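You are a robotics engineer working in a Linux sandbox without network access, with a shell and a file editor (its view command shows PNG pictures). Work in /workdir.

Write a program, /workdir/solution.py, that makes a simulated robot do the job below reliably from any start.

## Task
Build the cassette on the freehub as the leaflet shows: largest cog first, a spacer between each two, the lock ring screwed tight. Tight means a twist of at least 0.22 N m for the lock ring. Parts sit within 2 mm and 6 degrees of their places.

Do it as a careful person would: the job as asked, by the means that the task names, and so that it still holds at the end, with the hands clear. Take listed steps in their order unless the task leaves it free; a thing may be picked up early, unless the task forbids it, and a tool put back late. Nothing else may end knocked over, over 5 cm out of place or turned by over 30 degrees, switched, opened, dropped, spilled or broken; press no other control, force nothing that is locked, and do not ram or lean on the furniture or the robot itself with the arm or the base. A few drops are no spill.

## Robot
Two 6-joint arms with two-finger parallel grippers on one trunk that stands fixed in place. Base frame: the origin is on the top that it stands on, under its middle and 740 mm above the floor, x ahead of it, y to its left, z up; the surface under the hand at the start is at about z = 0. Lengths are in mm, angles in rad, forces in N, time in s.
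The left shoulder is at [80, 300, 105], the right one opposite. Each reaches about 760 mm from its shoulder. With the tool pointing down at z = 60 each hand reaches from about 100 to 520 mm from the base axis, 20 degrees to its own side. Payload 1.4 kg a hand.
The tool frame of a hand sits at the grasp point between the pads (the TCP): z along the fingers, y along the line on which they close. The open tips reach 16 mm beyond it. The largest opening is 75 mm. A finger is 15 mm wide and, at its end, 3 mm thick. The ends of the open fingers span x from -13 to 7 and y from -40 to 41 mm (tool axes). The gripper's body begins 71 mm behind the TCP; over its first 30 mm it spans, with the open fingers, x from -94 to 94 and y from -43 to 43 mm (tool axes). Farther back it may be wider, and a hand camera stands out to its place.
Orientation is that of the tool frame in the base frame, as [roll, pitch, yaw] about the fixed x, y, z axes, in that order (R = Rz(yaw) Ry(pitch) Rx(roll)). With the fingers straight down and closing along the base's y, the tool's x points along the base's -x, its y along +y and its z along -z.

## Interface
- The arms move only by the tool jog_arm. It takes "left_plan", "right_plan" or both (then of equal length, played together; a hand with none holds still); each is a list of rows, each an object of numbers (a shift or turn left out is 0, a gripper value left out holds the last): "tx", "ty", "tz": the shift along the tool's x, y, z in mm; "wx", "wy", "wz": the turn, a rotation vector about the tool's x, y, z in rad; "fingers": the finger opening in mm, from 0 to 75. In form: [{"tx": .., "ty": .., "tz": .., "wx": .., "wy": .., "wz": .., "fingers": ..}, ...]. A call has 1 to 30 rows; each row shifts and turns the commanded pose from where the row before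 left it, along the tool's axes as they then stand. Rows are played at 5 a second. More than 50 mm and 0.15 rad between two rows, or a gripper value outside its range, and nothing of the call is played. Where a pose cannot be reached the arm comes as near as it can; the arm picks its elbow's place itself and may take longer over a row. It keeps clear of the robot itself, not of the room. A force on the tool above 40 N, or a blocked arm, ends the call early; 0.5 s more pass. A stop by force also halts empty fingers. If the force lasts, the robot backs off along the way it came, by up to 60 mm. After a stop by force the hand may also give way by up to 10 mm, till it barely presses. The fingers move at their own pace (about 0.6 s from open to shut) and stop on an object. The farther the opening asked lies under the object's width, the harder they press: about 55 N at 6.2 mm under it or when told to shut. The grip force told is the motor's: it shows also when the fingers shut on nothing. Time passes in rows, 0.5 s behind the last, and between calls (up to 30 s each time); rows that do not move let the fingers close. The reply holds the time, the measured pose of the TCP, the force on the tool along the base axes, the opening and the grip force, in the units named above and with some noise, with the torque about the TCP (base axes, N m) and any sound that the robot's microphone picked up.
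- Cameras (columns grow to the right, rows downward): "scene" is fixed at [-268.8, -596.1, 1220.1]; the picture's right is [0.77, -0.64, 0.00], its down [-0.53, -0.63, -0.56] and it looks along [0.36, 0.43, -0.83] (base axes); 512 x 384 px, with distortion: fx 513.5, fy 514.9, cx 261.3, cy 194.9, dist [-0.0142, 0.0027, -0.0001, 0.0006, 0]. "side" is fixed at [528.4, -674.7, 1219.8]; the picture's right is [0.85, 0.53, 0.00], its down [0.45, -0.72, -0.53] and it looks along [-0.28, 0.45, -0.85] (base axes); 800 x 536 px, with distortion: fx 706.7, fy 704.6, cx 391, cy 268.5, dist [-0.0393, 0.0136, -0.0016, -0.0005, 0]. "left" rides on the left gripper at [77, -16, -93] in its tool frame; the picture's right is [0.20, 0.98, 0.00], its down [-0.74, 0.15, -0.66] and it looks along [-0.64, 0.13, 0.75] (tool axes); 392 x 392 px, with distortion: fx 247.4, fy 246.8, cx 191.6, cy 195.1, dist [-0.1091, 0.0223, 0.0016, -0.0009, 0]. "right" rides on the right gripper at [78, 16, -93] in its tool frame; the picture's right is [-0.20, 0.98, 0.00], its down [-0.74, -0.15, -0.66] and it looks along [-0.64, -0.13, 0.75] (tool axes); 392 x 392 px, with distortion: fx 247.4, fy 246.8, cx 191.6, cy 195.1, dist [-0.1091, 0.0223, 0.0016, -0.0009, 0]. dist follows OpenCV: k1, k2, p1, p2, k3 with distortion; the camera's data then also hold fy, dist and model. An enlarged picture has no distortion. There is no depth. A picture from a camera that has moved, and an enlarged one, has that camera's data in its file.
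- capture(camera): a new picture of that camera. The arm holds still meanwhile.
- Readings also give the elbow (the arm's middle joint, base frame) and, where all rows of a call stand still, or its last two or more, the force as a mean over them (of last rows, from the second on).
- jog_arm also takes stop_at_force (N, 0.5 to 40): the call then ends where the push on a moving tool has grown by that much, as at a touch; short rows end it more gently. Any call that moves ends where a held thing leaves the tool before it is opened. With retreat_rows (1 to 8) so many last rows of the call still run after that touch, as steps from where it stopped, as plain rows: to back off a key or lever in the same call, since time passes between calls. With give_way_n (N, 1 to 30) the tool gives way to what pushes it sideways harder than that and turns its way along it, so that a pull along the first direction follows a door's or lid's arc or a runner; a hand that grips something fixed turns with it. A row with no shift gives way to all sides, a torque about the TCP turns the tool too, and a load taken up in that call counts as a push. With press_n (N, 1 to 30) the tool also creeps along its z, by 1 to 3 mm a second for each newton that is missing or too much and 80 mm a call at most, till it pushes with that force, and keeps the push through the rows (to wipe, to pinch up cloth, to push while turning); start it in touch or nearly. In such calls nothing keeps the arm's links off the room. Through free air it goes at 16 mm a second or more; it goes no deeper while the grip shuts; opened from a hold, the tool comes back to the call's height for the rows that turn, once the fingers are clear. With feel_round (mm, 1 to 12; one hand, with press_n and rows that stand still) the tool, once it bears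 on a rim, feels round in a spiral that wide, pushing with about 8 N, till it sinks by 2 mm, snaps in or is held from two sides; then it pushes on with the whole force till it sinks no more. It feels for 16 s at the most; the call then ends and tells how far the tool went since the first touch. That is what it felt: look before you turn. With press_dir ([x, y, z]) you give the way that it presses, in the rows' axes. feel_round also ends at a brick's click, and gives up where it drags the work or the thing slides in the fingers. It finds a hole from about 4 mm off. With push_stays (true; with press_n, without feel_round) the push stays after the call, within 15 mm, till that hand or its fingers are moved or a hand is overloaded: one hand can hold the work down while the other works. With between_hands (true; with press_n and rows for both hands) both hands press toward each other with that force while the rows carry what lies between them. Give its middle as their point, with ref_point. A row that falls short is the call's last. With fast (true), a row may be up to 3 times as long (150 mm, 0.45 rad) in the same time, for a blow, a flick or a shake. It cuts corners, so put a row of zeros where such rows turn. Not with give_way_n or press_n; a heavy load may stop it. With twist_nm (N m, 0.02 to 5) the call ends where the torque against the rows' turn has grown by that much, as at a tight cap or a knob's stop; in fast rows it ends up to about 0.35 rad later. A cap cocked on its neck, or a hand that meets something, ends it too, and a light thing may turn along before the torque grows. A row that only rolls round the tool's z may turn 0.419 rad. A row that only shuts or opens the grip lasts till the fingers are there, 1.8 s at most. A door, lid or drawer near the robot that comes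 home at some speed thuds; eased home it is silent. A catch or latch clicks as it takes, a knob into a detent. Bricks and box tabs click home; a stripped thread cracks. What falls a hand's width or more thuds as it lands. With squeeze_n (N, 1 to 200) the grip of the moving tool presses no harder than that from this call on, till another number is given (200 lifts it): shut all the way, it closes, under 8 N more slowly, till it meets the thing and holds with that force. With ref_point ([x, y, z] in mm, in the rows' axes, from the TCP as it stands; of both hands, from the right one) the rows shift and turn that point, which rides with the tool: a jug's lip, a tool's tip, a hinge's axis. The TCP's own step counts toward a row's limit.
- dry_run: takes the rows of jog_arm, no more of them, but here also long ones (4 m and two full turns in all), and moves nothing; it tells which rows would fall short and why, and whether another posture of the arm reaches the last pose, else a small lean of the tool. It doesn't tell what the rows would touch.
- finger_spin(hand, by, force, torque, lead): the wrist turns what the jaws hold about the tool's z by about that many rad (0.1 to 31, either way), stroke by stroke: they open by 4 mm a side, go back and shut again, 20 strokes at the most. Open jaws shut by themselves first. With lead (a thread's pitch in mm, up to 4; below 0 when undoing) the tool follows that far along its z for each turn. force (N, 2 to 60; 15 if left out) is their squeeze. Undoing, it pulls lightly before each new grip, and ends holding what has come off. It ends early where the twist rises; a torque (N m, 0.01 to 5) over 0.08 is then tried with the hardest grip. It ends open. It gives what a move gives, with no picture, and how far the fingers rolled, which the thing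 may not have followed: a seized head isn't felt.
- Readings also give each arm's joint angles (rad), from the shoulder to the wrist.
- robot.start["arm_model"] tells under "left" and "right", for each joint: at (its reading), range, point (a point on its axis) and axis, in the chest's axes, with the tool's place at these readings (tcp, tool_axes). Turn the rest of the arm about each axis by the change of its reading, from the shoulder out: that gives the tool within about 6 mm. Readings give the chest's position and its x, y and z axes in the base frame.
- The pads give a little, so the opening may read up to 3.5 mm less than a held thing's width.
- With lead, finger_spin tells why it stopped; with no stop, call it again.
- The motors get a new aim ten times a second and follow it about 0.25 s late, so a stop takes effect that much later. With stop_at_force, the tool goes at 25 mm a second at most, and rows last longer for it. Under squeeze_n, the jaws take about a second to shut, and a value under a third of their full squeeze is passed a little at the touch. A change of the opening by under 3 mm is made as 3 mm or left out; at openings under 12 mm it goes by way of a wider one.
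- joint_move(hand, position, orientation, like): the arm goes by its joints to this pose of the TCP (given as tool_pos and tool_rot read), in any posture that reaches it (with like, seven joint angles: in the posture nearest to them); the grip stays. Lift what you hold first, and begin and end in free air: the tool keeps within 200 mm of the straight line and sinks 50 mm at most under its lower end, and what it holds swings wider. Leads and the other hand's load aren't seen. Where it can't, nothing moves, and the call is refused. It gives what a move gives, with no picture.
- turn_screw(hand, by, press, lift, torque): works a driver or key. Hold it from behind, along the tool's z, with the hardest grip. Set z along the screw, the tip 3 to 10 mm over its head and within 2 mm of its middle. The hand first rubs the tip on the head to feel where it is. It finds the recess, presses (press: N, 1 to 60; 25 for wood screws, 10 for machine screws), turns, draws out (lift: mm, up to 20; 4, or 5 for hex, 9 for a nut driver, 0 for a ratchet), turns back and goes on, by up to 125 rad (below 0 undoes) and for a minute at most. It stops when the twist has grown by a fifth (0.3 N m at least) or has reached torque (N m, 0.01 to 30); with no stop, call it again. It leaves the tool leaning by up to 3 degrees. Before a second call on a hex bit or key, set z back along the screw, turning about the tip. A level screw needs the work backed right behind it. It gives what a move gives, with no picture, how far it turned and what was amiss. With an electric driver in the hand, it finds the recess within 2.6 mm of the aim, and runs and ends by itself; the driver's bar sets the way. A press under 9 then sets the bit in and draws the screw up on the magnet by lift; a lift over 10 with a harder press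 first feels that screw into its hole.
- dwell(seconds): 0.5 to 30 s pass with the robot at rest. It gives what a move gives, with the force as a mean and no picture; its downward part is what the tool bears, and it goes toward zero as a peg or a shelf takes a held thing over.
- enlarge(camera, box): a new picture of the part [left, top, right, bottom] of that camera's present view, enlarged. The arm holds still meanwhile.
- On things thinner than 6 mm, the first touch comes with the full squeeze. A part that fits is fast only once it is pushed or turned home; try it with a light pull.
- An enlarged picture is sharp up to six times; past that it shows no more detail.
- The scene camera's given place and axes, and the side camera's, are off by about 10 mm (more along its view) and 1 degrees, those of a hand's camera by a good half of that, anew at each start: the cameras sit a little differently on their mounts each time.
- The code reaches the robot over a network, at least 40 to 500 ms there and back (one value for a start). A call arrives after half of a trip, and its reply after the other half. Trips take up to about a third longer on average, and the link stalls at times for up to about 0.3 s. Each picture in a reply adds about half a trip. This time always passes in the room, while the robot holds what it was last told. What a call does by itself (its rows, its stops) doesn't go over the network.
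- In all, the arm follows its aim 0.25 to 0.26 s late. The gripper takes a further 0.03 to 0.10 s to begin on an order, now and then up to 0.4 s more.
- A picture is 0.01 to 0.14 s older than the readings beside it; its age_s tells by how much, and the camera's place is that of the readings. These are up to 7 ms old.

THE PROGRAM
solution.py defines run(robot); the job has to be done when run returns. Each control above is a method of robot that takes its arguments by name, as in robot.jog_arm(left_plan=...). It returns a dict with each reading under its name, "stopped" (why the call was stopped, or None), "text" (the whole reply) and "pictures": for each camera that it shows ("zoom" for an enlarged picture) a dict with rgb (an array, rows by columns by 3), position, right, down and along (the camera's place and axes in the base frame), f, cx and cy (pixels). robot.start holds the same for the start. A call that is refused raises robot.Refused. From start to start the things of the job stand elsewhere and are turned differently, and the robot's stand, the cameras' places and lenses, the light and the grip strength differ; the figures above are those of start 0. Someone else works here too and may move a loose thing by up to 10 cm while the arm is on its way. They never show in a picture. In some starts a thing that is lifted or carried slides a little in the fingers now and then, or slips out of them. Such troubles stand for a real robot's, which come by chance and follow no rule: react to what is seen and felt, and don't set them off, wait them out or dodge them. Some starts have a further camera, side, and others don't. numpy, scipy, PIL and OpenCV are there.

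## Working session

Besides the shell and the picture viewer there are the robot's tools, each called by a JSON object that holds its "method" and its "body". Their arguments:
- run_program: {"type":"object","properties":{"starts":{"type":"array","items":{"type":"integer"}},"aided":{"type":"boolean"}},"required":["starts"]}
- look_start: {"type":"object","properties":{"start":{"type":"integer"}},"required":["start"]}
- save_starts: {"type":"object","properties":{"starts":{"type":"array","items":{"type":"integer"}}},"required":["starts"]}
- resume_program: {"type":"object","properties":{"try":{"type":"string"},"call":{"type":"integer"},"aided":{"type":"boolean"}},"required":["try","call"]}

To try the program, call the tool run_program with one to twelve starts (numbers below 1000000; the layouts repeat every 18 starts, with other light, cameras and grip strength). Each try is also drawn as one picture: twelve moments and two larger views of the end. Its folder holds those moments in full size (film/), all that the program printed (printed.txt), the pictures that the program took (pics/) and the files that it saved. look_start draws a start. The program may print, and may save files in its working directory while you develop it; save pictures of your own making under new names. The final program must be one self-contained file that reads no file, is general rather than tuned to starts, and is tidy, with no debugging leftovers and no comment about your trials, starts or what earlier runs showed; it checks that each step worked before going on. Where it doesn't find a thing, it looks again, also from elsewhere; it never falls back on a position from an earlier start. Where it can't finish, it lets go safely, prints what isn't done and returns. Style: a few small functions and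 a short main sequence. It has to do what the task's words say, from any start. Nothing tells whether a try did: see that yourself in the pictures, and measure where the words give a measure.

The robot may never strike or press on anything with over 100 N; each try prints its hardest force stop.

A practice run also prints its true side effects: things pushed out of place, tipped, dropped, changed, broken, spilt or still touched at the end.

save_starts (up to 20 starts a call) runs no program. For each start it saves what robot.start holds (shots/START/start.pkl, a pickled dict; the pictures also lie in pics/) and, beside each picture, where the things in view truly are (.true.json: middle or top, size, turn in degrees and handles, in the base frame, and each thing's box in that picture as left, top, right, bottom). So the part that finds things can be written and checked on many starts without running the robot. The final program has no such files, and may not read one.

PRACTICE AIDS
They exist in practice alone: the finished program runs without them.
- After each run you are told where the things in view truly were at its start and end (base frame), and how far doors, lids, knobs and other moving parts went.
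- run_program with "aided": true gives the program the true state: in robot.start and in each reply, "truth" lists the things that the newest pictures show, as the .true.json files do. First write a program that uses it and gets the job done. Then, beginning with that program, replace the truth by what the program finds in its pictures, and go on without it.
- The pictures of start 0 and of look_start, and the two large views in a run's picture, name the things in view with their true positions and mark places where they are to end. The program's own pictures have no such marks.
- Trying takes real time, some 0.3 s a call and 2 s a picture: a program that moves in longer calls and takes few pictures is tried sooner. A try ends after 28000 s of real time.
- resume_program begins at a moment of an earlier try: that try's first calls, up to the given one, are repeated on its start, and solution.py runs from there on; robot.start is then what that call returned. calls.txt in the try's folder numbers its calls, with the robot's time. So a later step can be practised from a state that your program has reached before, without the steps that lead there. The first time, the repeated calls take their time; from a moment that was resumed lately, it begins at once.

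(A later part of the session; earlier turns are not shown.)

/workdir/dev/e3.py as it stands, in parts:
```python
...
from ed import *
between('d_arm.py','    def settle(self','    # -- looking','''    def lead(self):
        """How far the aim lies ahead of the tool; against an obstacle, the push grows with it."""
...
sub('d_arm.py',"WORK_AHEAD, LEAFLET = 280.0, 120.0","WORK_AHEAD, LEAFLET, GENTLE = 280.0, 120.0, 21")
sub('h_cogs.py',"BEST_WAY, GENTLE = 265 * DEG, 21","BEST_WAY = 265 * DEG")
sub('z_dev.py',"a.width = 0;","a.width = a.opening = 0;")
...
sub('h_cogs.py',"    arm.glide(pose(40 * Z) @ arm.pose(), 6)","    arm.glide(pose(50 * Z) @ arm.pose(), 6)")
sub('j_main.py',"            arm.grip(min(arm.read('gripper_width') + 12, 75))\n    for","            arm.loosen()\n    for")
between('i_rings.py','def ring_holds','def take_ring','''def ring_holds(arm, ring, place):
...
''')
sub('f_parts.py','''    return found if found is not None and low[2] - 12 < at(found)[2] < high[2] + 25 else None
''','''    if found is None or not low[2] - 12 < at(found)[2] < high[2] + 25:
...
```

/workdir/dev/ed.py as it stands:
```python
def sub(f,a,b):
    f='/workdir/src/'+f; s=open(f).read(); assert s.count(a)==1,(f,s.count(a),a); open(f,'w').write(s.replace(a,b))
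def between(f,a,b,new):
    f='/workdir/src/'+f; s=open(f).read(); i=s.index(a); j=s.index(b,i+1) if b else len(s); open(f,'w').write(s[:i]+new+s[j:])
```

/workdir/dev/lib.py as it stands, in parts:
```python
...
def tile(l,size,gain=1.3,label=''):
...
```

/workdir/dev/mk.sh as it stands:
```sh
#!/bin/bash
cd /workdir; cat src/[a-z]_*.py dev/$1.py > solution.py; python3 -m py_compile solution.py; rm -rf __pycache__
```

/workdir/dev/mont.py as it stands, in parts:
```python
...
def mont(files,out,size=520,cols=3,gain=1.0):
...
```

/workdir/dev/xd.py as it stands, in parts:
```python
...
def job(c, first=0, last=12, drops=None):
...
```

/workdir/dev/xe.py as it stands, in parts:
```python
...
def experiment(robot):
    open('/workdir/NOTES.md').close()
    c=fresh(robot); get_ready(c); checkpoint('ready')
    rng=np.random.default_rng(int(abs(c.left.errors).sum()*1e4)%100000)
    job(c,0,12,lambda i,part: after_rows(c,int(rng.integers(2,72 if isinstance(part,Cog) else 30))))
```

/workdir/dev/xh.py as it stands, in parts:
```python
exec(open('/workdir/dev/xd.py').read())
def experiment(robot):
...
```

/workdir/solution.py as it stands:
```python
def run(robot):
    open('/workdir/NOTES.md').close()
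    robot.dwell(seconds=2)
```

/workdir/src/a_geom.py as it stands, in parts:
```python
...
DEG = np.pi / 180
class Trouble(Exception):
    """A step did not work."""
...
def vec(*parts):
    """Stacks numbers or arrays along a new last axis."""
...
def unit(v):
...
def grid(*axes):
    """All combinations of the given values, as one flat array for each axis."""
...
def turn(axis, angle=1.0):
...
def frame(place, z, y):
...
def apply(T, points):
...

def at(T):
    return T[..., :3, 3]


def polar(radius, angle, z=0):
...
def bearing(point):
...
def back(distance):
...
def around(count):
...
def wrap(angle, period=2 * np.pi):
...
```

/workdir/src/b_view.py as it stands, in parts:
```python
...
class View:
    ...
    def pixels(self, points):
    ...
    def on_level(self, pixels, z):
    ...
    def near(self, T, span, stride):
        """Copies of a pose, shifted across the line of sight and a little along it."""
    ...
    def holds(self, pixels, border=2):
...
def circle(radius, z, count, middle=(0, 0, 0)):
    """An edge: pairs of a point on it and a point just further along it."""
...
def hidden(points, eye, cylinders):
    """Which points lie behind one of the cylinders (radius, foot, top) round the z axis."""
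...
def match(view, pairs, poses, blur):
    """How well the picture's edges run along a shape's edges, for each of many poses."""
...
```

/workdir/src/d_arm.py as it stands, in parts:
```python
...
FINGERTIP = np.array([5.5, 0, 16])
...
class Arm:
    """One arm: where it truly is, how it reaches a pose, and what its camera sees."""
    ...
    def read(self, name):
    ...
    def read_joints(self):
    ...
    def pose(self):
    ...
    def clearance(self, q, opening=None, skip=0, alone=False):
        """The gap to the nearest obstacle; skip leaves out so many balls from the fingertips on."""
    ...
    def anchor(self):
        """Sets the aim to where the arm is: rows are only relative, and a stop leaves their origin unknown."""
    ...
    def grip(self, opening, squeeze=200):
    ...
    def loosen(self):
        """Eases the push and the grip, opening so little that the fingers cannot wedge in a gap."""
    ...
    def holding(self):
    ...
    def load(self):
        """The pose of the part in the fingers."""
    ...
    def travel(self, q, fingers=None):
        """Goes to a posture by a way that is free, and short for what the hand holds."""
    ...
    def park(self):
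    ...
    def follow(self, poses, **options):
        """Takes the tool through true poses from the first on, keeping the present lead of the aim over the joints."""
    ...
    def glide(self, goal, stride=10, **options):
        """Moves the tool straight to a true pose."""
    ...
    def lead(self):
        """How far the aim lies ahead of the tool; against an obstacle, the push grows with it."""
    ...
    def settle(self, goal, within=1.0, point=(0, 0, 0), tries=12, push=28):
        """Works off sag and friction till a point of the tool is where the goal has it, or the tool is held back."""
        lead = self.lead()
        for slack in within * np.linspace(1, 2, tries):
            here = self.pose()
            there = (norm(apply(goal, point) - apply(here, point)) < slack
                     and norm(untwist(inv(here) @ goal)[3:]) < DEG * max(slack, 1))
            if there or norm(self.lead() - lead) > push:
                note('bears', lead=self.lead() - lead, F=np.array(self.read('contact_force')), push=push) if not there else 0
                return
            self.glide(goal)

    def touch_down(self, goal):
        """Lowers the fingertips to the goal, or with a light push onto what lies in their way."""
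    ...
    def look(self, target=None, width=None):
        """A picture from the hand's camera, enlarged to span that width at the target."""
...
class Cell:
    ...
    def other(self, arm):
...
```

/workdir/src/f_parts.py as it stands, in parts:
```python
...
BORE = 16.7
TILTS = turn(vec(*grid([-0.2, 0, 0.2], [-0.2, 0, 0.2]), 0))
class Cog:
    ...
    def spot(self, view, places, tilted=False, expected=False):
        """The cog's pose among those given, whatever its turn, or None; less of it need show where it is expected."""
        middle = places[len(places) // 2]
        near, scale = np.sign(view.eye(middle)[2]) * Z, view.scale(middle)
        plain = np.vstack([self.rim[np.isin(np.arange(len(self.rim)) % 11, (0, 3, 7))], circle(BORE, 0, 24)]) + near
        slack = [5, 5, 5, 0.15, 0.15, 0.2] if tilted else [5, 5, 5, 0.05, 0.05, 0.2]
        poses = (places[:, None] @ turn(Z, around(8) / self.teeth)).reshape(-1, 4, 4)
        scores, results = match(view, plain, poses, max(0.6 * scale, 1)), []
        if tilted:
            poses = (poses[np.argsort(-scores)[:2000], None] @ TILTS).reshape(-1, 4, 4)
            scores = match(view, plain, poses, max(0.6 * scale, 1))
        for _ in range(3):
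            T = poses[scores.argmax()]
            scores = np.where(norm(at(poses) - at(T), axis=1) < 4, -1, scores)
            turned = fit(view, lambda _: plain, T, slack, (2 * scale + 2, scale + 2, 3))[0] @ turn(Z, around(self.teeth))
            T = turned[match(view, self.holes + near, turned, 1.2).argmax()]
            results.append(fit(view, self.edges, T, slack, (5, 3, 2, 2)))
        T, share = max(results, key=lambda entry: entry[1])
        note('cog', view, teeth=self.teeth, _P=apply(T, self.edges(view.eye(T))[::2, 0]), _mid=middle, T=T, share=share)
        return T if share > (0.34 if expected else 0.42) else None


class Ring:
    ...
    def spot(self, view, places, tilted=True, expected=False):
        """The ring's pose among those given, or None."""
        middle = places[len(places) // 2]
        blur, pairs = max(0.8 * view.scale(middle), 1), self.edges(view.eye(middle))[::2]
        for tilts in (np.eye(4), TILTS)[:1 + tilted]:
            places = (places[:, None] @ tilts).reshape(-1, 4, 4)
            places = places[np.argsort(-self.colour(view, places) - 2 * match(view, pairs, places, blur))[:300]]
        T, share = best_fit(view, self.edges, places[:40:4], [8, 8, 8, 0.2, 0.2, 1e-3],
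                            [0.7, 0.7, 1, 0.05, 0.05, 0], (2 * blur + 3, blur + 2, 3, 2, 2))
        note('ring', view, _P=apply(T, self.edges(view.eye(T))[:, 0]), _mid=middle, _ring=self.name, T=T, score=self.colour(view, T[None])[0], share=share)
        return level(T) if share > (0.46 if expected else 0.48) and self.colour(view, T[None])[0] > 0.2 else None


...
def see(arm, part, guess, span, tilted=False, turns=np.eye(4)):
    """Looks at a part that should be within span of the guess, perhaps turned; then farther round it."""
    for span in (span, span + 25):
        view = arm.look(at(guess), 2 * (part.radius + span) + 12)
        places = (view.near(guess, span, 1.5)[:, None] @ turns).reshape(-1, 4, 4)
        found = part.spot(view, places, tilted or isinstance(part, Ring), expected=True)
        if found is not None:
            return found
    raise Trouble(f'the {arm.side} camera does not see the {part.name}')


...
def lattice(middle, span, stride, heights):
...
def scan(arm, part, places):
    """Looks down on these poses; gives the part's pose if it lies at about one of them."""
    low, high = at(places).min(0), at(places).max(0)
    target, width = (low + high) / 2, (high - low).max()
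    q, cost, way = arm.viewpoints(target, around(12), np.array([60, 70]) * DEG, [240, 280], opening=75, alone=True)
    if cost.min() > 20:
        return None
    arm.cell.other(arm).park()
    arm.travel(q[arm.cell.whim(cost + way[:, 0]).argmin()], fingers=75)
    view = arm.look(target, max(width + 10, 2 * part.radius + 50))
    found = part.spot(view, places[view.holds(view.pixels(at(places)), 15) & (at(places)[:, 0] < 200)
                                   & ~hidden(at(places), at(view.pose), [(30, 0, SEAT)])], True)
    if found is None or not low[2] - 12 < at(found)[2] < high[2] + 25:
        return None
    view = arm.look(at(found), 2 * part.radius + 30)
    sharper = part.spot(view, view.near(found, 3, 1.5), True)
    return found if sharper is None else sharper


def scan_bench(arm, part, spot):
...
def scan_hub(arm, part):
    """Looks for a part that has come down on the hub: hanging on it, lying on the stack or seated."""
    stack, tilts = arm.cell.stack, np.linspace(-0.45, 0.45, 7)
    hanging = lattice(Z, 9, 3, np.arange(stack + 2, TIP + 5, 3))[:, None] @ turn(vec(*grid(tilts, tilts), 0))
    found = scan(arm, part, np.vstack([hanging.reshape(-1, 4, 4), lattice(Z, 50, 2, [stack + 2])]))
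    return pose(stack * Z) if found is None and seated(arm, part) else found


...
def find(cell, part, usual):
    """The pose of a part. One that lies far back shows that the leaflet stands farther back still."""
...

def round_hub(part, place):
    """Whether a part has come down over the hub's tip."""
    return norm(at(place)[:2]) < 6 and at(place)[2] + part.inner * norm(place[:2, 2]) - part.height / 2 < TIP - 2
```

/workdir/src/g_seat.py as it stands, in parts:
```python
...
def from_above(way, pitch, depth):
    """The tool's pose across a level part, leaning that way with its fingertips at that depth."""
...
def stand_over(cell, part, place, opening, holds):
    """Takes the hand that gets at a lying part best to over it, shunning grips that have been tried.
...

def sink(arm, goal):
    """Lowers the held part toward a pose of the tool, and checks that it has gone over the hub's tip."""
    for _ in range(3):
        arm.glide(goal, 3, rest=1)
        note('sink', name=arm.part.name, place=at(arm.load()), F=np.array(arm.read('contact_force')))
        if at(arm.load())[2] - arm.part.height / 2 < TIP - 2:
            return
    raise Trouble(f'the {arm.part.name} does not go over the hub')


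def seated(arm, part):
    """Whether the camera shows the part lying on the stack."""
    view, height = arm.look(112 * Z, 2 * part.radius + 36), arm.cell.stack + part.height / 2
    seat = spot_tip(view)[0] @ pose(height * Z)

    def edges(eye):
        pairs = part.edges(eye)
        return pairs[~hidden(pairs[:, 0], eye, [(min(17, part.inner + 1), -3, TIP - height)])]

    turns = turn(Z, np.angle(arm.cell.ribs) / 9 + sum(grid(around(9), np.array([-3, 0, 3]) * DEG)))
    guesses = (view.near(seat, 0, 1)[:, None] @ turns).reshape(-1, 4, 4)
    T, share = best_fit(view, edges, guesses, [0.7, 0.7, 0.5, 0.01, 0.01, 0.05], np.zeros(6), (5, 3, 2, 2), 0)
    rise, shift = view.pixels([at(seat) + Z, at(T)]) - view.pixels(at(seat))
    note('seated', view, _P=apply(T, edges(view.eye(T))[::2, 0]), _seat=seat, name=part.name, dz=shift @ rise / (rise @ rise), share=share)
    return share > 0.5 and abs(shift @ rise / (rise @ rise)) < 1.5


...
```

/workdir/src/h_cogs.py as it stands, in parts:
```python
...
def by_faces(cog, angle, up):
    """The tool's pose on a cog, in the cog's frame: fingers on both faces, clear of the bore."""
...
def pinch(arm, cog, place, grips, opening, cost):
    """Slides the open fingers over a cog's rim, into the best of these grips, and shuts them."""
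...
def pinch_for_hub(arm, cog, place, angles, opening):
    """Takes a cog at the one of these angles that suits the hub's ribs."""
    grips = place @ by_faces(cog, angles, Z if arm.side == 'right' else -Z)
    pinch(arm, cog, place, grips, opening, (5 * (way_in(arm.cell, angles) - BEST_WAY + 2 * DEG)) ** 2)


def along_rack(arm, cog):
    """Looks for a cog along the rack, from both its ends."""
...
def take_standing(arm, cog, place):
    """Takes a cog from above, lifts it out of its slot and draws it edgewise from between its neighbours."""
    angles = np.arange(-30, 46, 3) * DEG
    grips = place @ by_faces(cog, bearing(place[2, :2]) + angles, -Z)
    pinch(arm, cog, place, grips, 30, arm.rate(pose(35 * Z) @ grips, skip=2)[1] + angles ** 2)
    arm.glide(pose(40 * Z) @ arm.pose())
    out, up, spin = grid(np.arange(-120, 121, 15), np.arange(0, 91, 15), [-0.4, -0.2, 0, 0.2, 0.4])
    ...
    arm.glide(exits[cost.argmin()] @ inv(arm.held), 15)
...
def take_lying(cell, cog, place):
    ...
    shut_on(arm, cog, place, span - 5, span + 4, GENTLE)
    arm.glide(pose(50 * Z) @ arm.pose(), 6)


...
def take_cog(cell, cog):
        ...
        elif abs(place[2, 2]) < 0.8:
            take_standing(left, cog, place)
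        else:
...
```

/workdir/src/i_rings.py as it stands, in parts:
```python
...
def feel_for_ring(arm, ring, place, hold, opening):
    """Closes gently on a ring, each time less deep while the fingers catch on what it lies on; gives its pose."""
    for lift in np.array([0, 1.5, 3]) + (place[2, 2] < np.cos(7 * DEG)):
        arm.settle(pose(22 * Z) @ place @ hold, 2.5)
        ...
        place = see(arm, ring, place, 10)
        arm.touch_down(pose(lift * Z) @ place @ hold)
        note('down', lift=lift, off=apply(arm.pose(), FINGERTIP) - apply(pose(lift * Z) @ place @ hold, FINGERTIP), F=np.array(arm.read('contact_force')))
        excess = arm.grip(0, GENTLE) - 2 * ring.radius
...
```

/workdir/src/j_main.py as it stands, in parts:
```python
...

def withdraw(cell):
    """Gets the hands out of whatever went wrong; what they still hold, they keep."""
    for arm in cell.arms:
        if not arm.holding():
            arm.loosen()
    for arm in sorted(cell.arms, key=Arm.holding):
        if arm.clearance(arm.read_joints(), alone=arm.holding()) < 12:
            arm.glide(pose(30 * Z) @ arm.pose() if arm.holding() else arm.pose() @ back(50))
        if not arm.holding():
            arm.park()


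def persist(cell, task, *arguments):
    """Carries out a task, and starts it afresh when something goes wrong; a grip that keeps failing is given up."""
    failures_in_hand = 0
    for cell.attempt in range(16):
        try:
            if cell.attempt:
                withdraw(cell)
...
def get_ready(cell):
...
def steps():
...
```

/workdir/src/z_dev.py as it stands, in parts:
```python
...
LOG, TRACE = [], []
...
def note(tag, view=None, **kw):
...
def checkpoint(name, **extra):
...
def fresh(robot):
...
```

```bash
cd /workdir; awk '/^PART 4/,/^\[53[2-9]\]/' runs/039_start204/dev.txt | cut -c1-175 | sed -n '14,40p'; python3 - <<'E'
import pickle,numpy as np
np.set_printoptions(precision=2,suppress=True,linewidth=200)
T=pickle.load(open('/workdir/runs/039_start204/trace.pkl','rb'))
for t in T:
    if 502<=t[0]<=531: print(t[0],t[1],t[2][-4:-1],np.round(t[3]),np.round(t[4]),np.round(t[5]-t[4]),np.array(t[6])[[0,1,3,4,5,6]])
E
```

```text
[499] above {'miss': 0.63, 'held': [-1.5, 3.1, 34.5, -89.6, 12.6, 14.3]}
DROP 21T cog right [  1.  -1. 130.] tilt 11 ['add_cog', 'thread_cog', 'glide', 'follow']
[505] trouble {'why': 'dropped on purpose'}
[510] tip {'T': [-0.1, 0.1, 69.3, 0.0, -0.0, 0.0], 'share': 0.66}
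[512] trouble {'why': 'the right arm did not get there'}
[517] tip {'T': [-0.6, -0.2, 69.9, -0.0, 0.0, -0.0], 'share': 0.74}
[519] trouble {'why': 'the right arm did not get there'}
[524] tip {'T': [-0.3, -0.2, 68.7, 0.0, 0.0, 0.0], 'share': 0.75}
[526] trouble {'why': 'the right arm did not get there'}
[530] STOP jog_arm stopped in row 11 (right hand): the held thing left the tool; the commanded pose is now th
[531] trouble {'why': 'the right arm: stopped in row 11 (right hand): the held thing left the tool; the commanded pose is now the measured one'}
[537] cog {'teeth': 21, 'T': [-27.5, 10.8, 15.4, 13.2, 4.8, 138.2], 'share': 0.2}
502 right ['thread_cog', 'glide', 'follow'] [-1.  1.  1.] [277.  18. 142.] [-1. -1.  0.] [ 0.56  0.05  2.55 -0.79  0.71  1.3 ]
503 right ['thread_cog', 'glide', 'follow'] [-0.  1.  3.] [276.  19. 147.] [-0. -2. -5.] [ 0.56  0.04  2.55 -0.81  0.7   1.31]
504 right ['thread_cog', 'glide', 'follow'] [ 0. -2.  0.] [274.  15. 127.] [ 1.  2. 14.] [ 0.56  0.07  2.57 -0.76  0.71  1.29]
507 left ['withdraw', 'park', 'travel'] [-2. -1. -3.] [365. 297. 252.] [-1.  3.  3.] [ 0.   -0.15  1.51  1.19  1.57  0.01]
508 right ['withdraw', 'glide', 'follow'] [ 5.  7. -9.] [276.  15. 129.] [-1. -0. 28.] [ 0.57  0.01  2.53 -0.58  0.75  1.25]
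509 left ['thread_cog', 'watch_hub', 'travel'] [ 1. -1.  2.] [292. 123. 169.] [-1. -2. -0.] [ 0.27 -0.16  1.95  1.17  1.14  1.65]
511 right ['add_cog', 'thread_cog', 'travel'] [  6.  17. -15.] [276.  14. 131.] [-1. -5. 46.] [ 0.57 -0.02  2.49 -0.46  0.76  1.2 ]
514 left ['withdraw', 'park', 'travel'] [-2.  0. -4.] [365. 296. 254.] [-1.  4.  1.] [ 0.01 -0.15  1.5   1.2   1.56  0.01]
515 right ['withdraw', 'glide', 'follow'] [  3.  10. -13.] [276.  15. 131.] [ 0. -1. 30.] [ 0.58 -0.04  2.45 -0.33  0.8   1.17]
516 left ['thread_cog', 'watch_hub', 'travel'] [1. 0. 0.] [292. 122. 168.] [-1. -2.  1.] [ 0.27 -0.16  1.95  1.17  1.14  1.65]
518 right ['add_cog', 'thread_cog', 'travel'] [  3.  18. -15.] [276.  14. 132.] [-1. -5. 45.] [ 0.58 -0.04  2.5  -0.45  0.8   1.21]
521 left ['withdraw', 'park', 'travel'] [-2.  0. -3.] [364. 298. 253.] [0. 2. 1.] [ 0.   -0.15  1.51  1.19  1.56  0.01]
522 right ['withdraw', 'glide', 'follow'] [  5.  11. -13.] [276.  15. 132.] [ 0. -1. 30.] [ 0.59 -0.07  2.45 -0.3   0.84  1.18]
523 left ['thread_cog', 'watch_hub', 'travel'] [ 0.  1. -0.] [296. 114. 185.] [-4. -0. -4.] [ 0.38 -0.09  1.76  1.31  1.32  1.72]
525 right ['add_cog', 'thread_cog', 'travel'] [  3.  17. -14.] [276.  14. 134.] [-1. -5. 43.] [ 0.58 -0.05  2.5  -0.45  0.81  1.22]
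528 left ['withdraw', 'park', 'travel'] [-0. -0. -1.] [361. 297. 248.] [3. 3. 6.] [ 0.01 -0.14  1.51  1.21  1.57  0.01]
529 right ['withdraw', 'glide', 'follow'] [  2.   9. -12.] [275.  15. 134.] [ 1. -2. 29.] [ 0.6  -0.08  2.46 -0.3   0.85  1.18]
530 right ['let_go', 'choose', 'travel'] [1. 0. 0.] [155.   9. 144.] [ -2. -39. -17.] [ 1.03 -0.4   2.33  0.39  1.31  0.91]
```

```bash
cd /workdir; python3 dev/s7.py 036 | cut -c1-260 | grep -iE "start|nowhere|cog.*\|" | head -20; for s in 0 13; do grep -E "^\[.*cog \{" runs/036_start$s/dev.txt | tail -32 | awk '{print $1,$4,$6,$7,$8,$NF}' | tr '\n' ';' | cut -c1-900; echo; done
```

```text
036_start0
  2 24T cog: DROP right [ 5. -13. 162.] tilt 13 [add_cog, thread_cog] |242 left hand did not get hold of the 24T cog'} OK@295
<run_path>.Lost: the 16T cog is nowhere to be seen
036_start13
  0 28T cog: DROP left [ 42. 57. 267.] tilt 78 [hand_over, show_cog, choose] |91 left hand did not get hold of the 28T cog'} |109 left hand did not get hold of the 28T cog'} |125 left hand did not get hold of the 28T cog'} |148 left hand did not get hold of th
036_start14
  6 18T cog: DROP right [-73. -95. 190.] tilt 89 [persist, add_cog, thread_cog] |523 left hand did not get hold of the 18T cog'} OK@569
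<run_path>.Lost: the 14T cog is nowhere to be seen
036_start8
  0 28T cog: DROP right [-115. 57. 142.] tilt 73 [persist, add_cog, thread_cog] |99 left hand did not get hold of the 28T cog'} |135 left arm: stopped in row 25 (left hand): the held  |155 right arm: stopped in row 7 (right hand): the held |175 right arm: stop
  2 24T cog: DROP right [-172. 24. 136.] tilt 62 [persist, add_cog, thread_cog] |391 right camera does not see the 24T cog'} OK@454
[678] 16, [43.9, 344.4, 37.2, 0.34};[681] 16, [29.2, 199.2, 40.7, 0.14};[684] 16, [45.4, 347.0, 38.7, 0.31};[686] 16, [28.2, 241.9, 40.2, 0.2};[689] 16, [47.0, 346.4, 42.3, 0.24};[691] 16, [47.6, 346.0, 37.3, 0.31};[694] 16, [24.8, 56.9, 1.8, 0.28};[696] 16, [191.4, -65.6, 16.5, 0.32};[698] 16, [-15.2, -200.4, 16.2, 0.29};[701] 16, [24.1, 209.0, 13.9, 0.15};[704] 16, [-241.1, -11.4, 12.8, 0.23};[706] 16, [198.1, -12.0, 1.4, 0.28};[709] 16, [188.7, 175.6, 15.4, 0.27};[712] 16, [-38.5, -43.8, 16.0, 0.3};[715] 16, [-28.9, 13.8, 16.9, 0.26};[718] 16, [-14.9, -203.3, 19.2, 0.25};[721] 16, [86.3, 311.2, 17.6, 0.16};[724] 16, [183.0, -122.6, 13.6, 0.24};[728] 16, [188.4, 183.7, 15.8, 0.23};[731] 16, [-29.6, 269.5, 14.9, 0.16};[734] 16, [78.3, -353.6, 13.9, 0.25};[737] 16, [20.8, 264.5, 16.0, 0.24};[740] 16, [82.6, -355.2, -1.5, 0.24};[743] 16, [24.0, 412.4, -0.4, 0.11};[747] 16, [-69.7, -380.5,

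[64] 28, [49.3, 291.5, 66.1, 0.75};[65] 28, [49.4, 291.7, 66.1, 0.77};[80] 28, [4.0, 5.4, 113.4, 0.14};[84] 28, [30.3, 64.4, 24.3, 0.78};[87] 28, [31.6, 64.0, 23.0, 0.81};[98] 28, [0.0, 0.6, 123.3, 0.15};[102] 28, [30.1, 63.8, 23.6, 0.75};[105] 28, [30.7, 63.0, 22.8, 0.8};[115] 28, [-0.1, 2.4, 122.6, 0.14};[119] 28, [30.0, 63.6, 23.7, 0.75};[122] 28, [31.4, 62.9, 22.8, 0.8};[132] 28, [3.5, 3.1, 115.9, 0.15};[136] 28, [30.4, 64.5, 24.1, 0.78};[139] 28, [31.0, 62.6, 22.9, 0.78};[154] 28, [9.7, 0.6, 112.2, 0.14};[158] 28, [30.7, 61.7, 24.3, 0.76};[161] 28, [31.2, 60.7, 23.4, 0.82};[173] 28, [-3.2, -0.1, 125.8, 0.15};[177] 28, [37.9, 61.9, 23.3, 0.79};[180] 28, [38.3, 60.3, 22.7, 0.81};[187] 28, [-8.1, -18.0, 180.4, 0.1};[188] 28, [-6.7, -19.4, 184.2, 0.1};[193] 28, [-10.9, -20.7, 193.9, 0.08};[194] 28, [-2.9, 15.9, 207.1, 0.14};[199] 28, [-7.7, -19.9, 192.6, 0.1};[200] 28, [-11.3, -20.7, 19
```

```bash
cd /workdir; cat > dev/t41.py <<'E'
exec(open('/workdir/dev/lib.py').read())
import time
def leaning(view, cog, places):
    tilts, ways = grid(np.arange(30, 91, 12) * DEG, around(20))
    leans = turn(Z, ways) @ turn(X, tilts)
    leans = pose(vec(0, 0, 5 + cog.radius * np.sin(tilts))) @ leans
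    places = (places[:, None] @ leans).reshape(-1, 4, 4)
    places = places[(unit(at(view.pose) - at(places)) * places[:, :3, 2]).sum(1) > 0.3]
    places = places[view.holds(view.pixels(at(places)), 15)]
    n = len(places)
    s = match(view, circle(BORE, 0, 20), places, 1.5)
    return places[np.argsort(-s)[:3000]], n
cases=[('039_start201',937,14),('039_start201',957,14),('039_start201',959,14),('039_start201',967,14),('039_start201',484,21),('036_start0',704,16),('036_start0',694,16),('036_start0',731,16),('036_start0',709,16),('036_start13',84,28)]
ims=[]
for run,n,teeth in cases:
    l=[l for l in load(run) if l['n']==n and l['tag']=='cog'][0]; v=l['view']; cog=Cog(teeth)
    mid=v.on_level(v.size/2,8)[0]; t=time.time()
    P,cnt=leaning(v,cog,lattice(mid,120,3,[0])); t1=time.time()
    LOG.clear(); T=cog.spot(v,P,True); r=LOG[-1]
    print(run,n,cnt,'%.1f %.1f'%(t1-t,time.time()-t1),at(r['T']).round(),'tilt',round(np.arccos(abs(r['T'][2,2]))/DEG),'share %.2f'%r['share'])
    r['n']=n; ims.append(tile(r,300))
mont(ims,'/workdir/pics/m.png',300,5)
E
python3 dev/t41.py
```

```text
039_start201 937 408341 1.4 0.5 [ 33. 361.  44.] tilt 56 share 0.72
039_start201 957 390993 1.4 0.5 [ 35. 297.  35.] tilt 71 share 0.67
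039_start201 959 377714 1.3 0.5 [ -5. 378.  26.] tilt 55 share 0.67
039_start201 967 393701 1.4 0.5 [ 52. 400.  34.] tilt 70 share 0.42
039_start201 484 383602 1.3 0.7 [-52. -36.  25.] tilt 30 share 0.93
036_start0 704 385700 1.4 0.6 [-58. -13.  23.] tilt 45 share 0.73
036_start0 694 387727 1.4 0.6 [51. 35. 28.] tilt 55 share 0.43
036_start0 731 397557 1.4 0.5 [ -6. 165.  23.] tilt 44 share 0.67
036_start0 709 384062 1.4 0.6 [166. 144.  24.] tilt 47 share 0.67
036_start13 84 364642 1.4 0.9 [30. 64. 24.] tilt 23 share 0.78
```

View /workdir/pics/m.png

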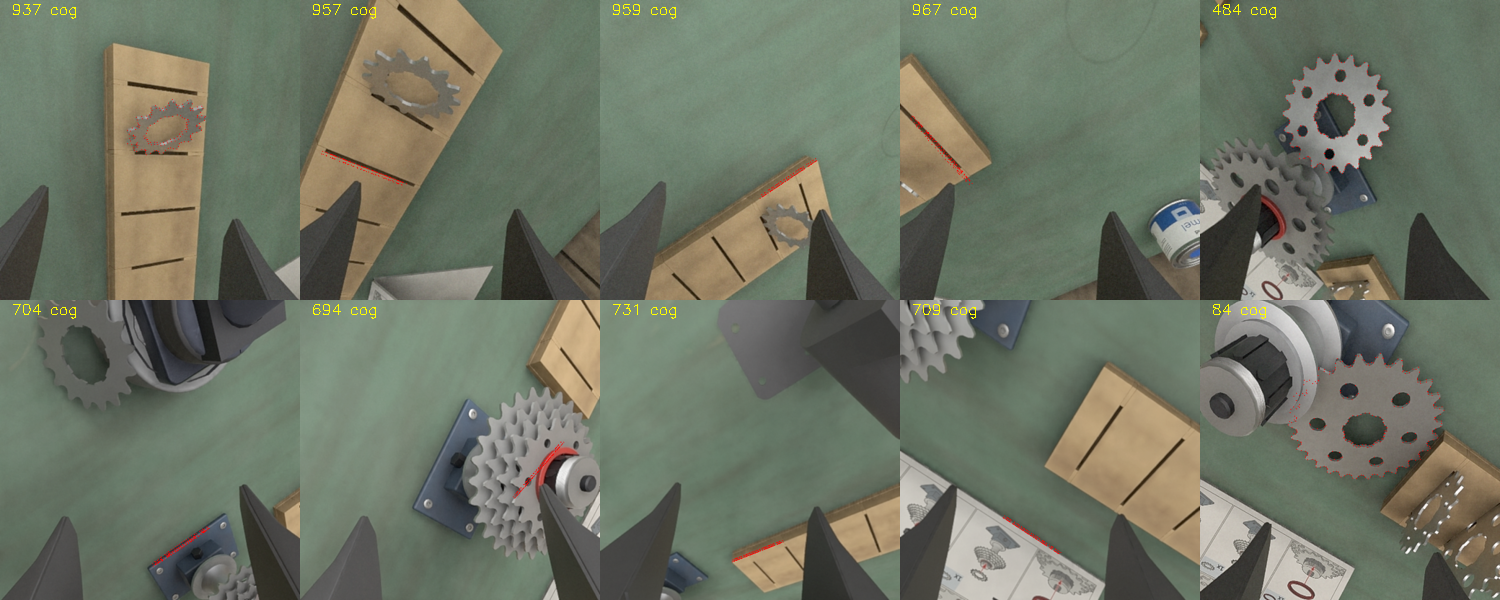

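```bash
cd /workdir; sed -i 's/sum(1) > 0.3\]/sum(1) > 0.55]/; s/circle(BORE, 0, 20), places, 1.5/circle(BORE, 0, 24), places, 1.2/' dev/t41.py; sed -i "s/'share %.2f'%r\['share'\])/'share %.2f'%r['share'],'facing %.2f'%abs(unit(v.eye(r['T']))[2]))/" dev/t41.py; python3 dev/t41.py
```

```text
039_start201 937 275038 1.2 0.5 [ 34. 361.  42.] tilt 56 share 0.67 facing 0.54
039_start201 957 268773 1.2 0.5 [ 39. 360.  37.] tilt 54 share 0.48 facing 0.54
039_start201 959 256461 1.1 0.5 [ 40. 360.  36.] tilt 54 share 0.54 facing 0.61
039_start201 967 271728 1.2 0.5 [ 40. 408.  19.] tilt 30 share 0.15 facing 0.69
039_start201 484 264607 1.1 0.6 [-52. -36.  25.] tilt 30 share 0.94 facing 0.95
036_start0 704 259191 1.1 0.6 [-243.  -17.   30.] tilt 49 share 0.54 facing 0.81
036_start0 694 261029 1.1 0.5 [75. 50. 24.] tilt 27 share 0.29 facing 0.45
036_start0 731 267743 1.1 0.5 [-14. 152.  23.] tilt 22 share 0.18 facing 0.37
036_start0 709 257990 1.2 0.6 [ 45. 189.  31.] tilt 69 share 0.42 facing 0.06
036_start13 84 250237 1.0 0.8 [30. 64. 24.] tilt 23 share 0.78 facing 0.71
```

```bash
cd /workdir; python3 - <<'E'
exec(open('dev/ed.py').read())
# leaning search
sub('f_parts.py',"        return T if share > (0.34 if expected else 0.42) else None\n",
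'''        return T if share > (0.34 if expected else 0.42) and abs(unit(view.eye(T))[2]) > 0.25 else None

    def leaning(self, view, places):
        """The likeliest poses of the cog leaning over these places, going by its bore."""
        tilts, ways = grid(np.arange(30, 91, 12) * DEG, around(20))
        places = combine(places, pose(vec(0, 0, self.radius * np.sin(tilts))) @ turn(Z, ways) @ turn(X, tilts))
        places = places[(unit(at(view.pose) - at(places)) * places[:, :3, 2]).sum(1) > 0.55]
        return places[np.argsort(-match(view, circle(BORE, 0, 24), places, 1.2))[:3000]]
''')
sub('a_geom.py','def at(T):','''def combine(firsts, seconds):
    """Each of the first poses followed by each of the second ones."""
    return (firsts[:, None] @ seconds).reshape(-1, 4, 4)


def at(T):''')
sub('f_parts.py',"poses = (places[:, None] @ turn(Z, around(8) / self.teeth)).reshape(-1, 4, 4)","poses = combine(places, turn(Z, around(8) / self.teeth))")
sub('f_parts.py',"poses = (poses[np.argsort(-scores)[:2000], None] @ TILTS).reshape(-1, 4, 4)","poses = combine(poses[np.argsort(-scores)[:2000]], TILTS)")
sub('f_parts.py',"places = (places[:, None] @ tilts).reshape(-1, 4, 4)","places = combine(places, tilts)")
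sub('f_parts.py',"places = (view.near(guess, span, 1.5)[:, None] @ turns).reshape(-1, 4, 4)","places = combine(view.near(guess, span, 1.5), turns)")
sub('f_parts.py',"""lattice(Z, 9, 3, np.arange(stack + 2, TIP + 5, 3))[:, None] @ turn(vec(*grid(tilts, tilts), 0))""","""combine(lattice(Z, 9, 3, np.arange(stack + 2, TIP + 5, 3)), turn(vec(*grid(tilts, tilts), 0)))""")
sub('f_parts.py',"hanging.reshape(-1, 4, 4)","hanging")
sub('f_parts.py',"guesses = (view.near(seat, 0, 1)[:, None] @ turns).reshape(-1, 4, 4)","guesses = combine(view.near(seat, 0, 1), turns)")
between('f_parts.py',"    found = part.spot(view, places[view.holds","    view = arm.look(at(found), 2","""    behind_hub = hidden(at(places), at(view.pose), [(30, 0, SEAT)])
    places = places[view.holds(view.pixels(at(places)), 15) & (at(places)[:, 0] < 200) & ~behind_hub]
    found = part.spot(view, places, True)
    if found is None and isinstance(part, Cog) and high[2] < SEAT:
        found = part.spot(view, part.leaning(view, places[::4]), True)
    if found is None or not low[2] - 12 < at(found)[2] < high[2] + part.radius + 4:
        return None
""")
sub('f_parts.py',"""            return place
    raise Lost""","""            return drag_out(cell, part, place) if by_hub(place) else place
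    raise Lost""")
sub('f_parts.py','def round_hub(part','''def by_hub(place):
    """Whether a part has come down too near the hub's foot for a hand to take it."""
    return norm(at(place)[:2]) < 85 and at(place)[2] < SEAT - 25


def round_hub(part''')
sub('f_parts.py','def sink(arm, goal):','''def drag_out(cell, part, place):
    """Drags a part away from the hub's foot, with the shut fingertips in its bore; gives its new pose."""
    ways, rolls = grid(around(24), np.array([-45, -30, 30, 45]) * DEG)
    holds = turn(Z, ways) @ turn(X, rolls) @ from_above(0, 0, 0)
    arm, hold = stand_over(cell, part, pose(at(place)), 0, lambda _: (holds, 0))
    middle = at(see(arm, part, place, 10, True))
    arm.touch_down(pose(middle - 6 * Z) @ hold)
    note('down', tip=apply(arm.pose(), FINGERTIP), F=np.array(arm.read('contact_force')))
    way, drop = bearing(middle) + np.clip(bearing(-middle * [1, -1, 1]), -0.6, 0.6), apply(arm.pose(), FINGERTIP)[2] + 2
    out = np.linspace(0, part.radius + 95 - norm(middle[:2]), 18)
    arm.follow(pose(polar(out, way, -np.minimum(out, drop))) @ arm.pose(), rest=1)
    note('dragged', tip=apply(arm.pose(), FINGERTIP), F=np.array(arm.read('contact_force')))
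    arm.glide(pose(45 * Z) @ arm.pose())
    cell.clue = apply(arm.pose(), FINGERTIP)
    place = scan_bench(arm, part, cell.clue)
    if place is None or by_hub(place):
        raise Trouble(f'the {part.name} has not come away from the hub')
    return place


def lift(arm):
    """Lifts what the hand has taken, and outward too if it lies under the stack's rim."""
    place = at(arm.load())
    out = max(arm.part.radius + 64 - norm(place[:2]), 0) * (place[2] < SEAT - 25)
    arm.glide(pose(polar(out, bearing(place), 48)) @ arm.pose(), 6)


def sink(arm, goal):''')
sub('h_cogs.py',"    arm.glide(pose(50 * Z) @ arm.pose(), 6)\n","    lift(arm)\n") if "pose(50 * Z) @ arm.pose(), 6" in open('src/h_cogs.py').read() else sub('g_seat.py',"    arm.glide(pose(50 * Z) @ arm.pose(), 6)\n","    lift(arm)\n")
E
grep -n "def " src/g_seat.py src/h_cogs.py src/i_rings.py | cut -c1-80
```

```text
src/g_seat.py:3:def from_above(way, pitch, depth):
src/g_seat.py:8:def stance(arm):
src/g_seat.py:16:def stand_over(cell, part, place, opening, holds):
src/g_seat.py:21:    def rate(arm):
src/g_seat.py:40:def sink(arm, goal):
src/g_seat.py:50:def seated(arm, part):
src/g_seat.py:55:    def edges(eye):
src/g_seat.py:67:def hover(arm, opening):
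src/g_seat.py:77:def tamp(arm):
src/h_cogs.py:6:def by_faces(cog, angle, up):
src/h_cogs.py:11:def shut_on(arm, part, place, narrowest, widest, squeeze=200):
src/h_cogs.py:21:def pinch(arm, cog, place, grips, opening, cost):
src/h_cogs.py:32:def way_in(cell, angle):
src/h_cogs.py:37:def pinch_for_hub(arm, cog, place, angles, opening):
src/h_cogs.py:43:def along_rack(arm, cog):
src/h_cogs.py:57:def take_standing(arm, cog, place):
src/h_cogs.py:69:def take_hanging(cell, cog, place):
src/h_cogs.py:77:def take_lying(cell, cog, place):
src/h_cogs.py:89:def by_edges(arm):
src/h_cogs.py:93:def show_cog(giver, taker):
src/h_cogs.py:112:def hand_over(giver, taker):
src/h_cogs.py:120:def take_cog(cell, cog):
src/h_cogs.py:141:def watch_hub(arm):
src/h_cogs.py:150:def thread_cog(cell, cog):
src/h_cogs.py:154:    def turned(T):
src/h_cogs.py:158:    def tool(tilt, z, out=0.0):
src/h_cogs.py:161:    def measure(span):
src/h_cogs.py:182:def add_cog(cell, cog):
src/i_rings.py:6:def ring_holds(arm, ring, place):
src/i_rings.py:15:def feel_for_ring(arm, ring, place, hold, opening):
src/i_rings.py:33:def take_ring(cell, ring):
src/i_rings.py:47:def holding_at(arm, place, tilt=0):
src/i_rings.py:52:def bring_ring(arm, ring, tilt):
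src/i_rings.py:54:    def measure(span):
src/i_rings.py:68:def hook_spacer(arm, ring):
src/i_rings.py:79:def add_spacer(cell, ring):
src/i_rings.py:87:def start_thread(arm, ring):
src/i_rings.py:98:def screw_down(arm, hub):
src/i_rings.py:118:def add_lock_ring(cell, ring):Traceback (most recent call last):
  File "<stdin>", line 25, in <module>
  File "<string>", line 2, in sub
AssertionError: ('/workdir/src/f_parts.py', 0, 'guesses = (view.near(seat, 0, 1)[:, None] @ turns).reshape(-1, 4, 4)')
```

```bash
cd /workdir; python3 - <<'E'
exec(open('dev/ed.py').read())
sub('g_seat.py',"guesses = (view.near(seat, 0, 1)[:, None] @ turns).reshape(-1, 4, 4)","guesses = combine(view.near(seat, 0, 1), turns)")
between('f_parts.py',"    found = part.spot(view, places[view.holds","    view = arm.look(at(found), 2","""    behind_hub = hidden(at(places), at(view.pose), [(30, 0, SEAT)])
    places = places[view.holds(view.pixels(at(places)), 15) & (at(places)[:, 0] < 200) & ~behind_hub]
    found = part.spot(view, places, True)
    if found is None and isinstance(part, Cog) and high[2] < SEAT:
        found = part.spot(view, part.leaning(view, places[::4]), True)
    if found is None or not low[2] - 12 < at(found)[2] < high[2] + part.radius + 4:
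        return None
""")
sub('f_parts.py',"""            return place
    raise Lost""","""            return drag_out(cell, part, place) if by_hub(place) else place
    raise Lost""")
sub('f_parts.py','def round_hub(part','''def by_hub(place):
    """Whether a part has come down too near the hub's foot for a hand to take it."""
    return norm(at(place)[:2]) < 85 and at(place)[2] < SEAT - 25


def round_hub(part''')
sub('g_seat.py','def sink(arm, goal):','''def drag_out(cell, part, place):
    """Drags a part away from the hub's foot, with the shut fingertips in its bore; gives its new pose."""
    ways, rolls = grid(around(24), np.array([-45, -30, 30, 45]) * DEG)
    holds = turn(Z, ways) @ turn(X, rolls) @ from_above(0, 0, 0)
    arm, hold = stand_over(cell, part, pose(at(place)), 0, lambda _: (holds, 0))
    middle = at(see(arm, part, place, 10, True))
    arm.touch_down(pose(middle - 6 * Z) @ hold)
    note('down', tip=apply(arm.pose(), FINGERTIP), F=np.array(arm.read('contact_force')))
    way = bearing(middle) + np.clip(wrap(np.pi - bearing(middle)), -0.6, 0.6)
    out, drop = np.linspace(0, part.radius + 95 - norm(middle[:2]), 18), apply(arm.pose(), FINGERTIP)[2] + 2
    arm.follow(pose(polar(out, way, -np.minimum(out, drop))) @ arm.pose(), rest=1)
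    note('dragged', tip=apply(arm.pose(), FINGERTIP), F=np.array(arm.read('contact_force')))
    arm.glide(pose(45 * Z) @ arm.pose())
    cell.clue = apply(arm.pose(), FINGERTIP)
    place = scan_bench(arm, part, cell.clue)
    if place is None or by_hub(place):
        raise Trouble(f'the {part.name} has not come away from the hub')
    return place


def lift(arm):
    """Lifts what the hand has taken, and outward too if it lies under the stack's rim."""
    place = at(arm.load())
    out = max(arm.part.radius + 64 - norm(place[:2]), 0) * (place[2] < SEAT - 25)
    arm.glide(pose(polar(out, bearing(place), 48)) @ arm.pose(), 8)


def sink(arm, goal):''')
sub('h_cogs.py',"    arm.glide(pose(50 * Z) @ arm.pose(), 6)\n","    lift(arm)\n")
sub('i_rings.py',"        arm.glide(pose(45 * Z) @ arm.pose())\n        return arm","        lift(arm)\n        return arm")
sub('i_rings.py',"for lift in np.array([0, 1.5, 3])","for rise in np.array([0, 1.5, 3])")
sub('i_rings.py',"arm.touch_down(pose(lift * Z) @ place @ hold)","arm.touch_down(pose(rise * Z) @ place @ hold)")
sub('i_rings.py',"note('down', lift=lift, off=apply(arm.pose(), FINGERTIP) - apply(pose(lift * Z)","note('down', lift=rise, off=apply(arm.pose(), FINGERTIP) - apply(pose(rise * Z)")
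# by_faces
between('h_cogs.py','def by_faces','def shut_on','''def by_faces(arm, cog, angle):
    """The tool's pose on a cog, in the cog's frame: fingers on both faces, clear of the bore."""
    return frame(polar(max(37.5, cog.radius - 8), angle), -polar(1, angle), Z if arm.side == 'right' else -Z)


''')
sub('h_cogs.py',"grips = place @ by_faces(cog, angles, Z if arm.side == 'right' else -Z)","grips = place @ by_faces(arm, cog, angles)")
between('h_cogs.py','def take_standing','    arm.glide(pose(40 * Z)','''def take_standing(cell, cog, place):
    """Takes a cog from above, lifts it out of its slot and draws it edgewise from between its neighbours."""
    def rate(arm, place):
        angles = np.arange(-30, 46, 3) * DEG
        grips = place @ by_faces(arm, cog, bearing(place[2, :2]) + angles)
        return arm, place, grips, arm.rate(pose(35 * Z) @ grips, skip=2, alone=True)[1] + angles ** 2

    options = [rate(arm, side_up) for arm in cell.arms for side_up in (place, place @ turn(X, np.pi))]
    arm, place, grips, cost = min(options, key=lambda entry: max(entry[3].min(), 10))
    cell.other(arm).park()
    pinch(arm, cog, place, grips, 30, cost)
''')
sub('h_cogs.py',"take_standing(left, cog, place)","take_standing(cell, cog, place)")
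# absolute guard
sub('d_arm.py',"""            if there or norm(self.lead() - lead) > push:
""","""            if norm(self.lead()) > 45:
                self.anchor()
                raise Trouble(f'something is in the way of the {self.side} hand')
            if there or norm(self.lead() - lead) > push:
""")
between('j_main.py','def withdraw','def persist','''def withdraw(cell):
    """Gets the hands out of whatever went wrong; what they still hold, they keep unless it is stuck."""
    for arm in cell.arms:
        if not arm.holding():
            arm.loosen()
    for arm in sorted(cell.arms, key=Arm.holding):
        if arm.holding() and arm.clearance(arm.read_joints(), alone=True) < 12:
            arm.glide(pose(30 * Z) @ arm.pose(), rest=1)
            if norm(arm.lead()) > 22:
                arm.anchor()
                arm.grip(arm.read('gripper_width') + 10)
        if not arm.holding():
            if arm.clearance(arm.read_joints()) < 12:
                arm.glide(arm.pose() @ back(50))
            arm.park()


''')
E
python3 - <<'E'
import pickle,glob,numpy as np
for d in sorted(glob.glob('/workdir/runs/039*')):
    T=pickle.load(open(d+'/trace.pkl','rb')); L=[(np.linalg.norm(t[5]-t[4]),t[0],t[2][-5:]) for t in T if 'settle' in t[2] or 'withdraw' in t[2]]
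    print(d[-3:],[(int(a),n,c[0],c[1]) for a,n,c in L if a>25][:12])
E
```

```text
200 [(26, 504, 'feel_for_ring', 'settle'), (29, 505, 'feel_for_ring', 'settle'), (33, 506, 'feel_for_ring', 'settle'), (36, 507, 'feel_for_ring', 'settle'), (47, 510, 'touch_down', 'settle'), (57, 511, 'touch_down', 'settle'), (67, 512, 'touch_down', 'settle'), (87, 513, 'touch_down', 'settle'), (36, 534, 'touch_down', 'settle'), (47, 535, 'touch_down', 'settle'), (58, 536, 'touch_down', 'settle'), (77, 537, 'touch_down', 'settle')]
201 [(72, 488, 'touch_down', 'settle'), (133, 489, 'touch_down', 'settle')]
202 []
204 [(56, 114, 'persist', 'withdraw'), (27, 439, 'touch_down', 'settle'), (28, 508, 'persist', 'withdraw'), (30, 515, 'persist', 'withdraw'), (29, 522, 'persist', 'withdraw'), (29, 529, 'persist', 'withdraw'), (27, 906, 'bring_ring', 'settle'), (37, 907, 'bring_ring', 'settle')]
```

```bash
cd /workdir; cat > dev/xi.py <<'E'
exec(open('/workdir/dev/xd.py').read())
def put(c, arm, where, ways=24):
    tools = pose(where) @ turn(Z, around(ways)) @ turn(Y, np.array([[0], [.25], [-.25]])) @ pose(axes=turn(X, np.pi * (arm.load()[2, 2] < 0))[:3, :3]) @ inv(arm.held)
    tools = tools.reshape(-1, 4, 4); part = arm.part; arm.part = None
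    q, cost = arm.rate(tools, skip=2); q2, cost2 = arm.rate(pose(50 * Z + 25 * unit(vec(*where[:2], 0))) @ tools); arm.part = part
    i = (cost + cost2).argmin(); say('put', part.name, cost[i], cost2[i])
    arm.travel(q2[i]); arm.glide(tools[i]); arm.settle(tools[i], 2, at(arm.held)); arm.grip(min(arm.width + 25, 75)); arm.glide(arm.pose() @ back(50)); arm.park(); c.clue = None; c.tried = []
def experiment(robot):
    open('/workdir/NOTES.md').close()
    c = fresh(robot); get_ready(c); checkpoint('ready')
    spots = {1: vec(5, -52, 28), 3: vec(-3, 54, 40), 2: vec(-72, 0, 70)}
    for i in (1, 3):
        arm = persist(c, take_ring, SPACER); put(c, arm, spots[i])
    c.rack = 51; persist(c, take_cog, Cog(24)); c.left.park(); put(c, c.right, spots[2])
    checkpoint('set')
    for i in range(4):
        c.clue = spots.get(i); job(c, i, i + 1)
    for i, tilt in ((4, 0.5), (6, -0.5)):
        cog = list(steps())[i][1]; c.rack = cog.radius; L = c.left
        place = find(c, cog, along_rack(L, cog)); angles = np.arange(-30, 46, 3) * DEG
        pinch(L, cog, place, place @ by_faces(L, cog, bearing(place[2, :2]) + angles), 30, angles ** 2)
        L.glide(pose(14 * Z) @ L.pose()); foot = at(L.load()) - cog.radius * Z
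        L.glide(pose(foot) @ turn(X, tilt) @ pose(-foot) @ L.pose()); L.grip(40); L.glide(L.pose() @ back(50)); L.park()
        checkpoint(f'lean{i}'); job(c, i, i + 1)
        if i == 4: job(c, 5, 6)
E
dev/mk.sh xi
```

```text
(no output)
```

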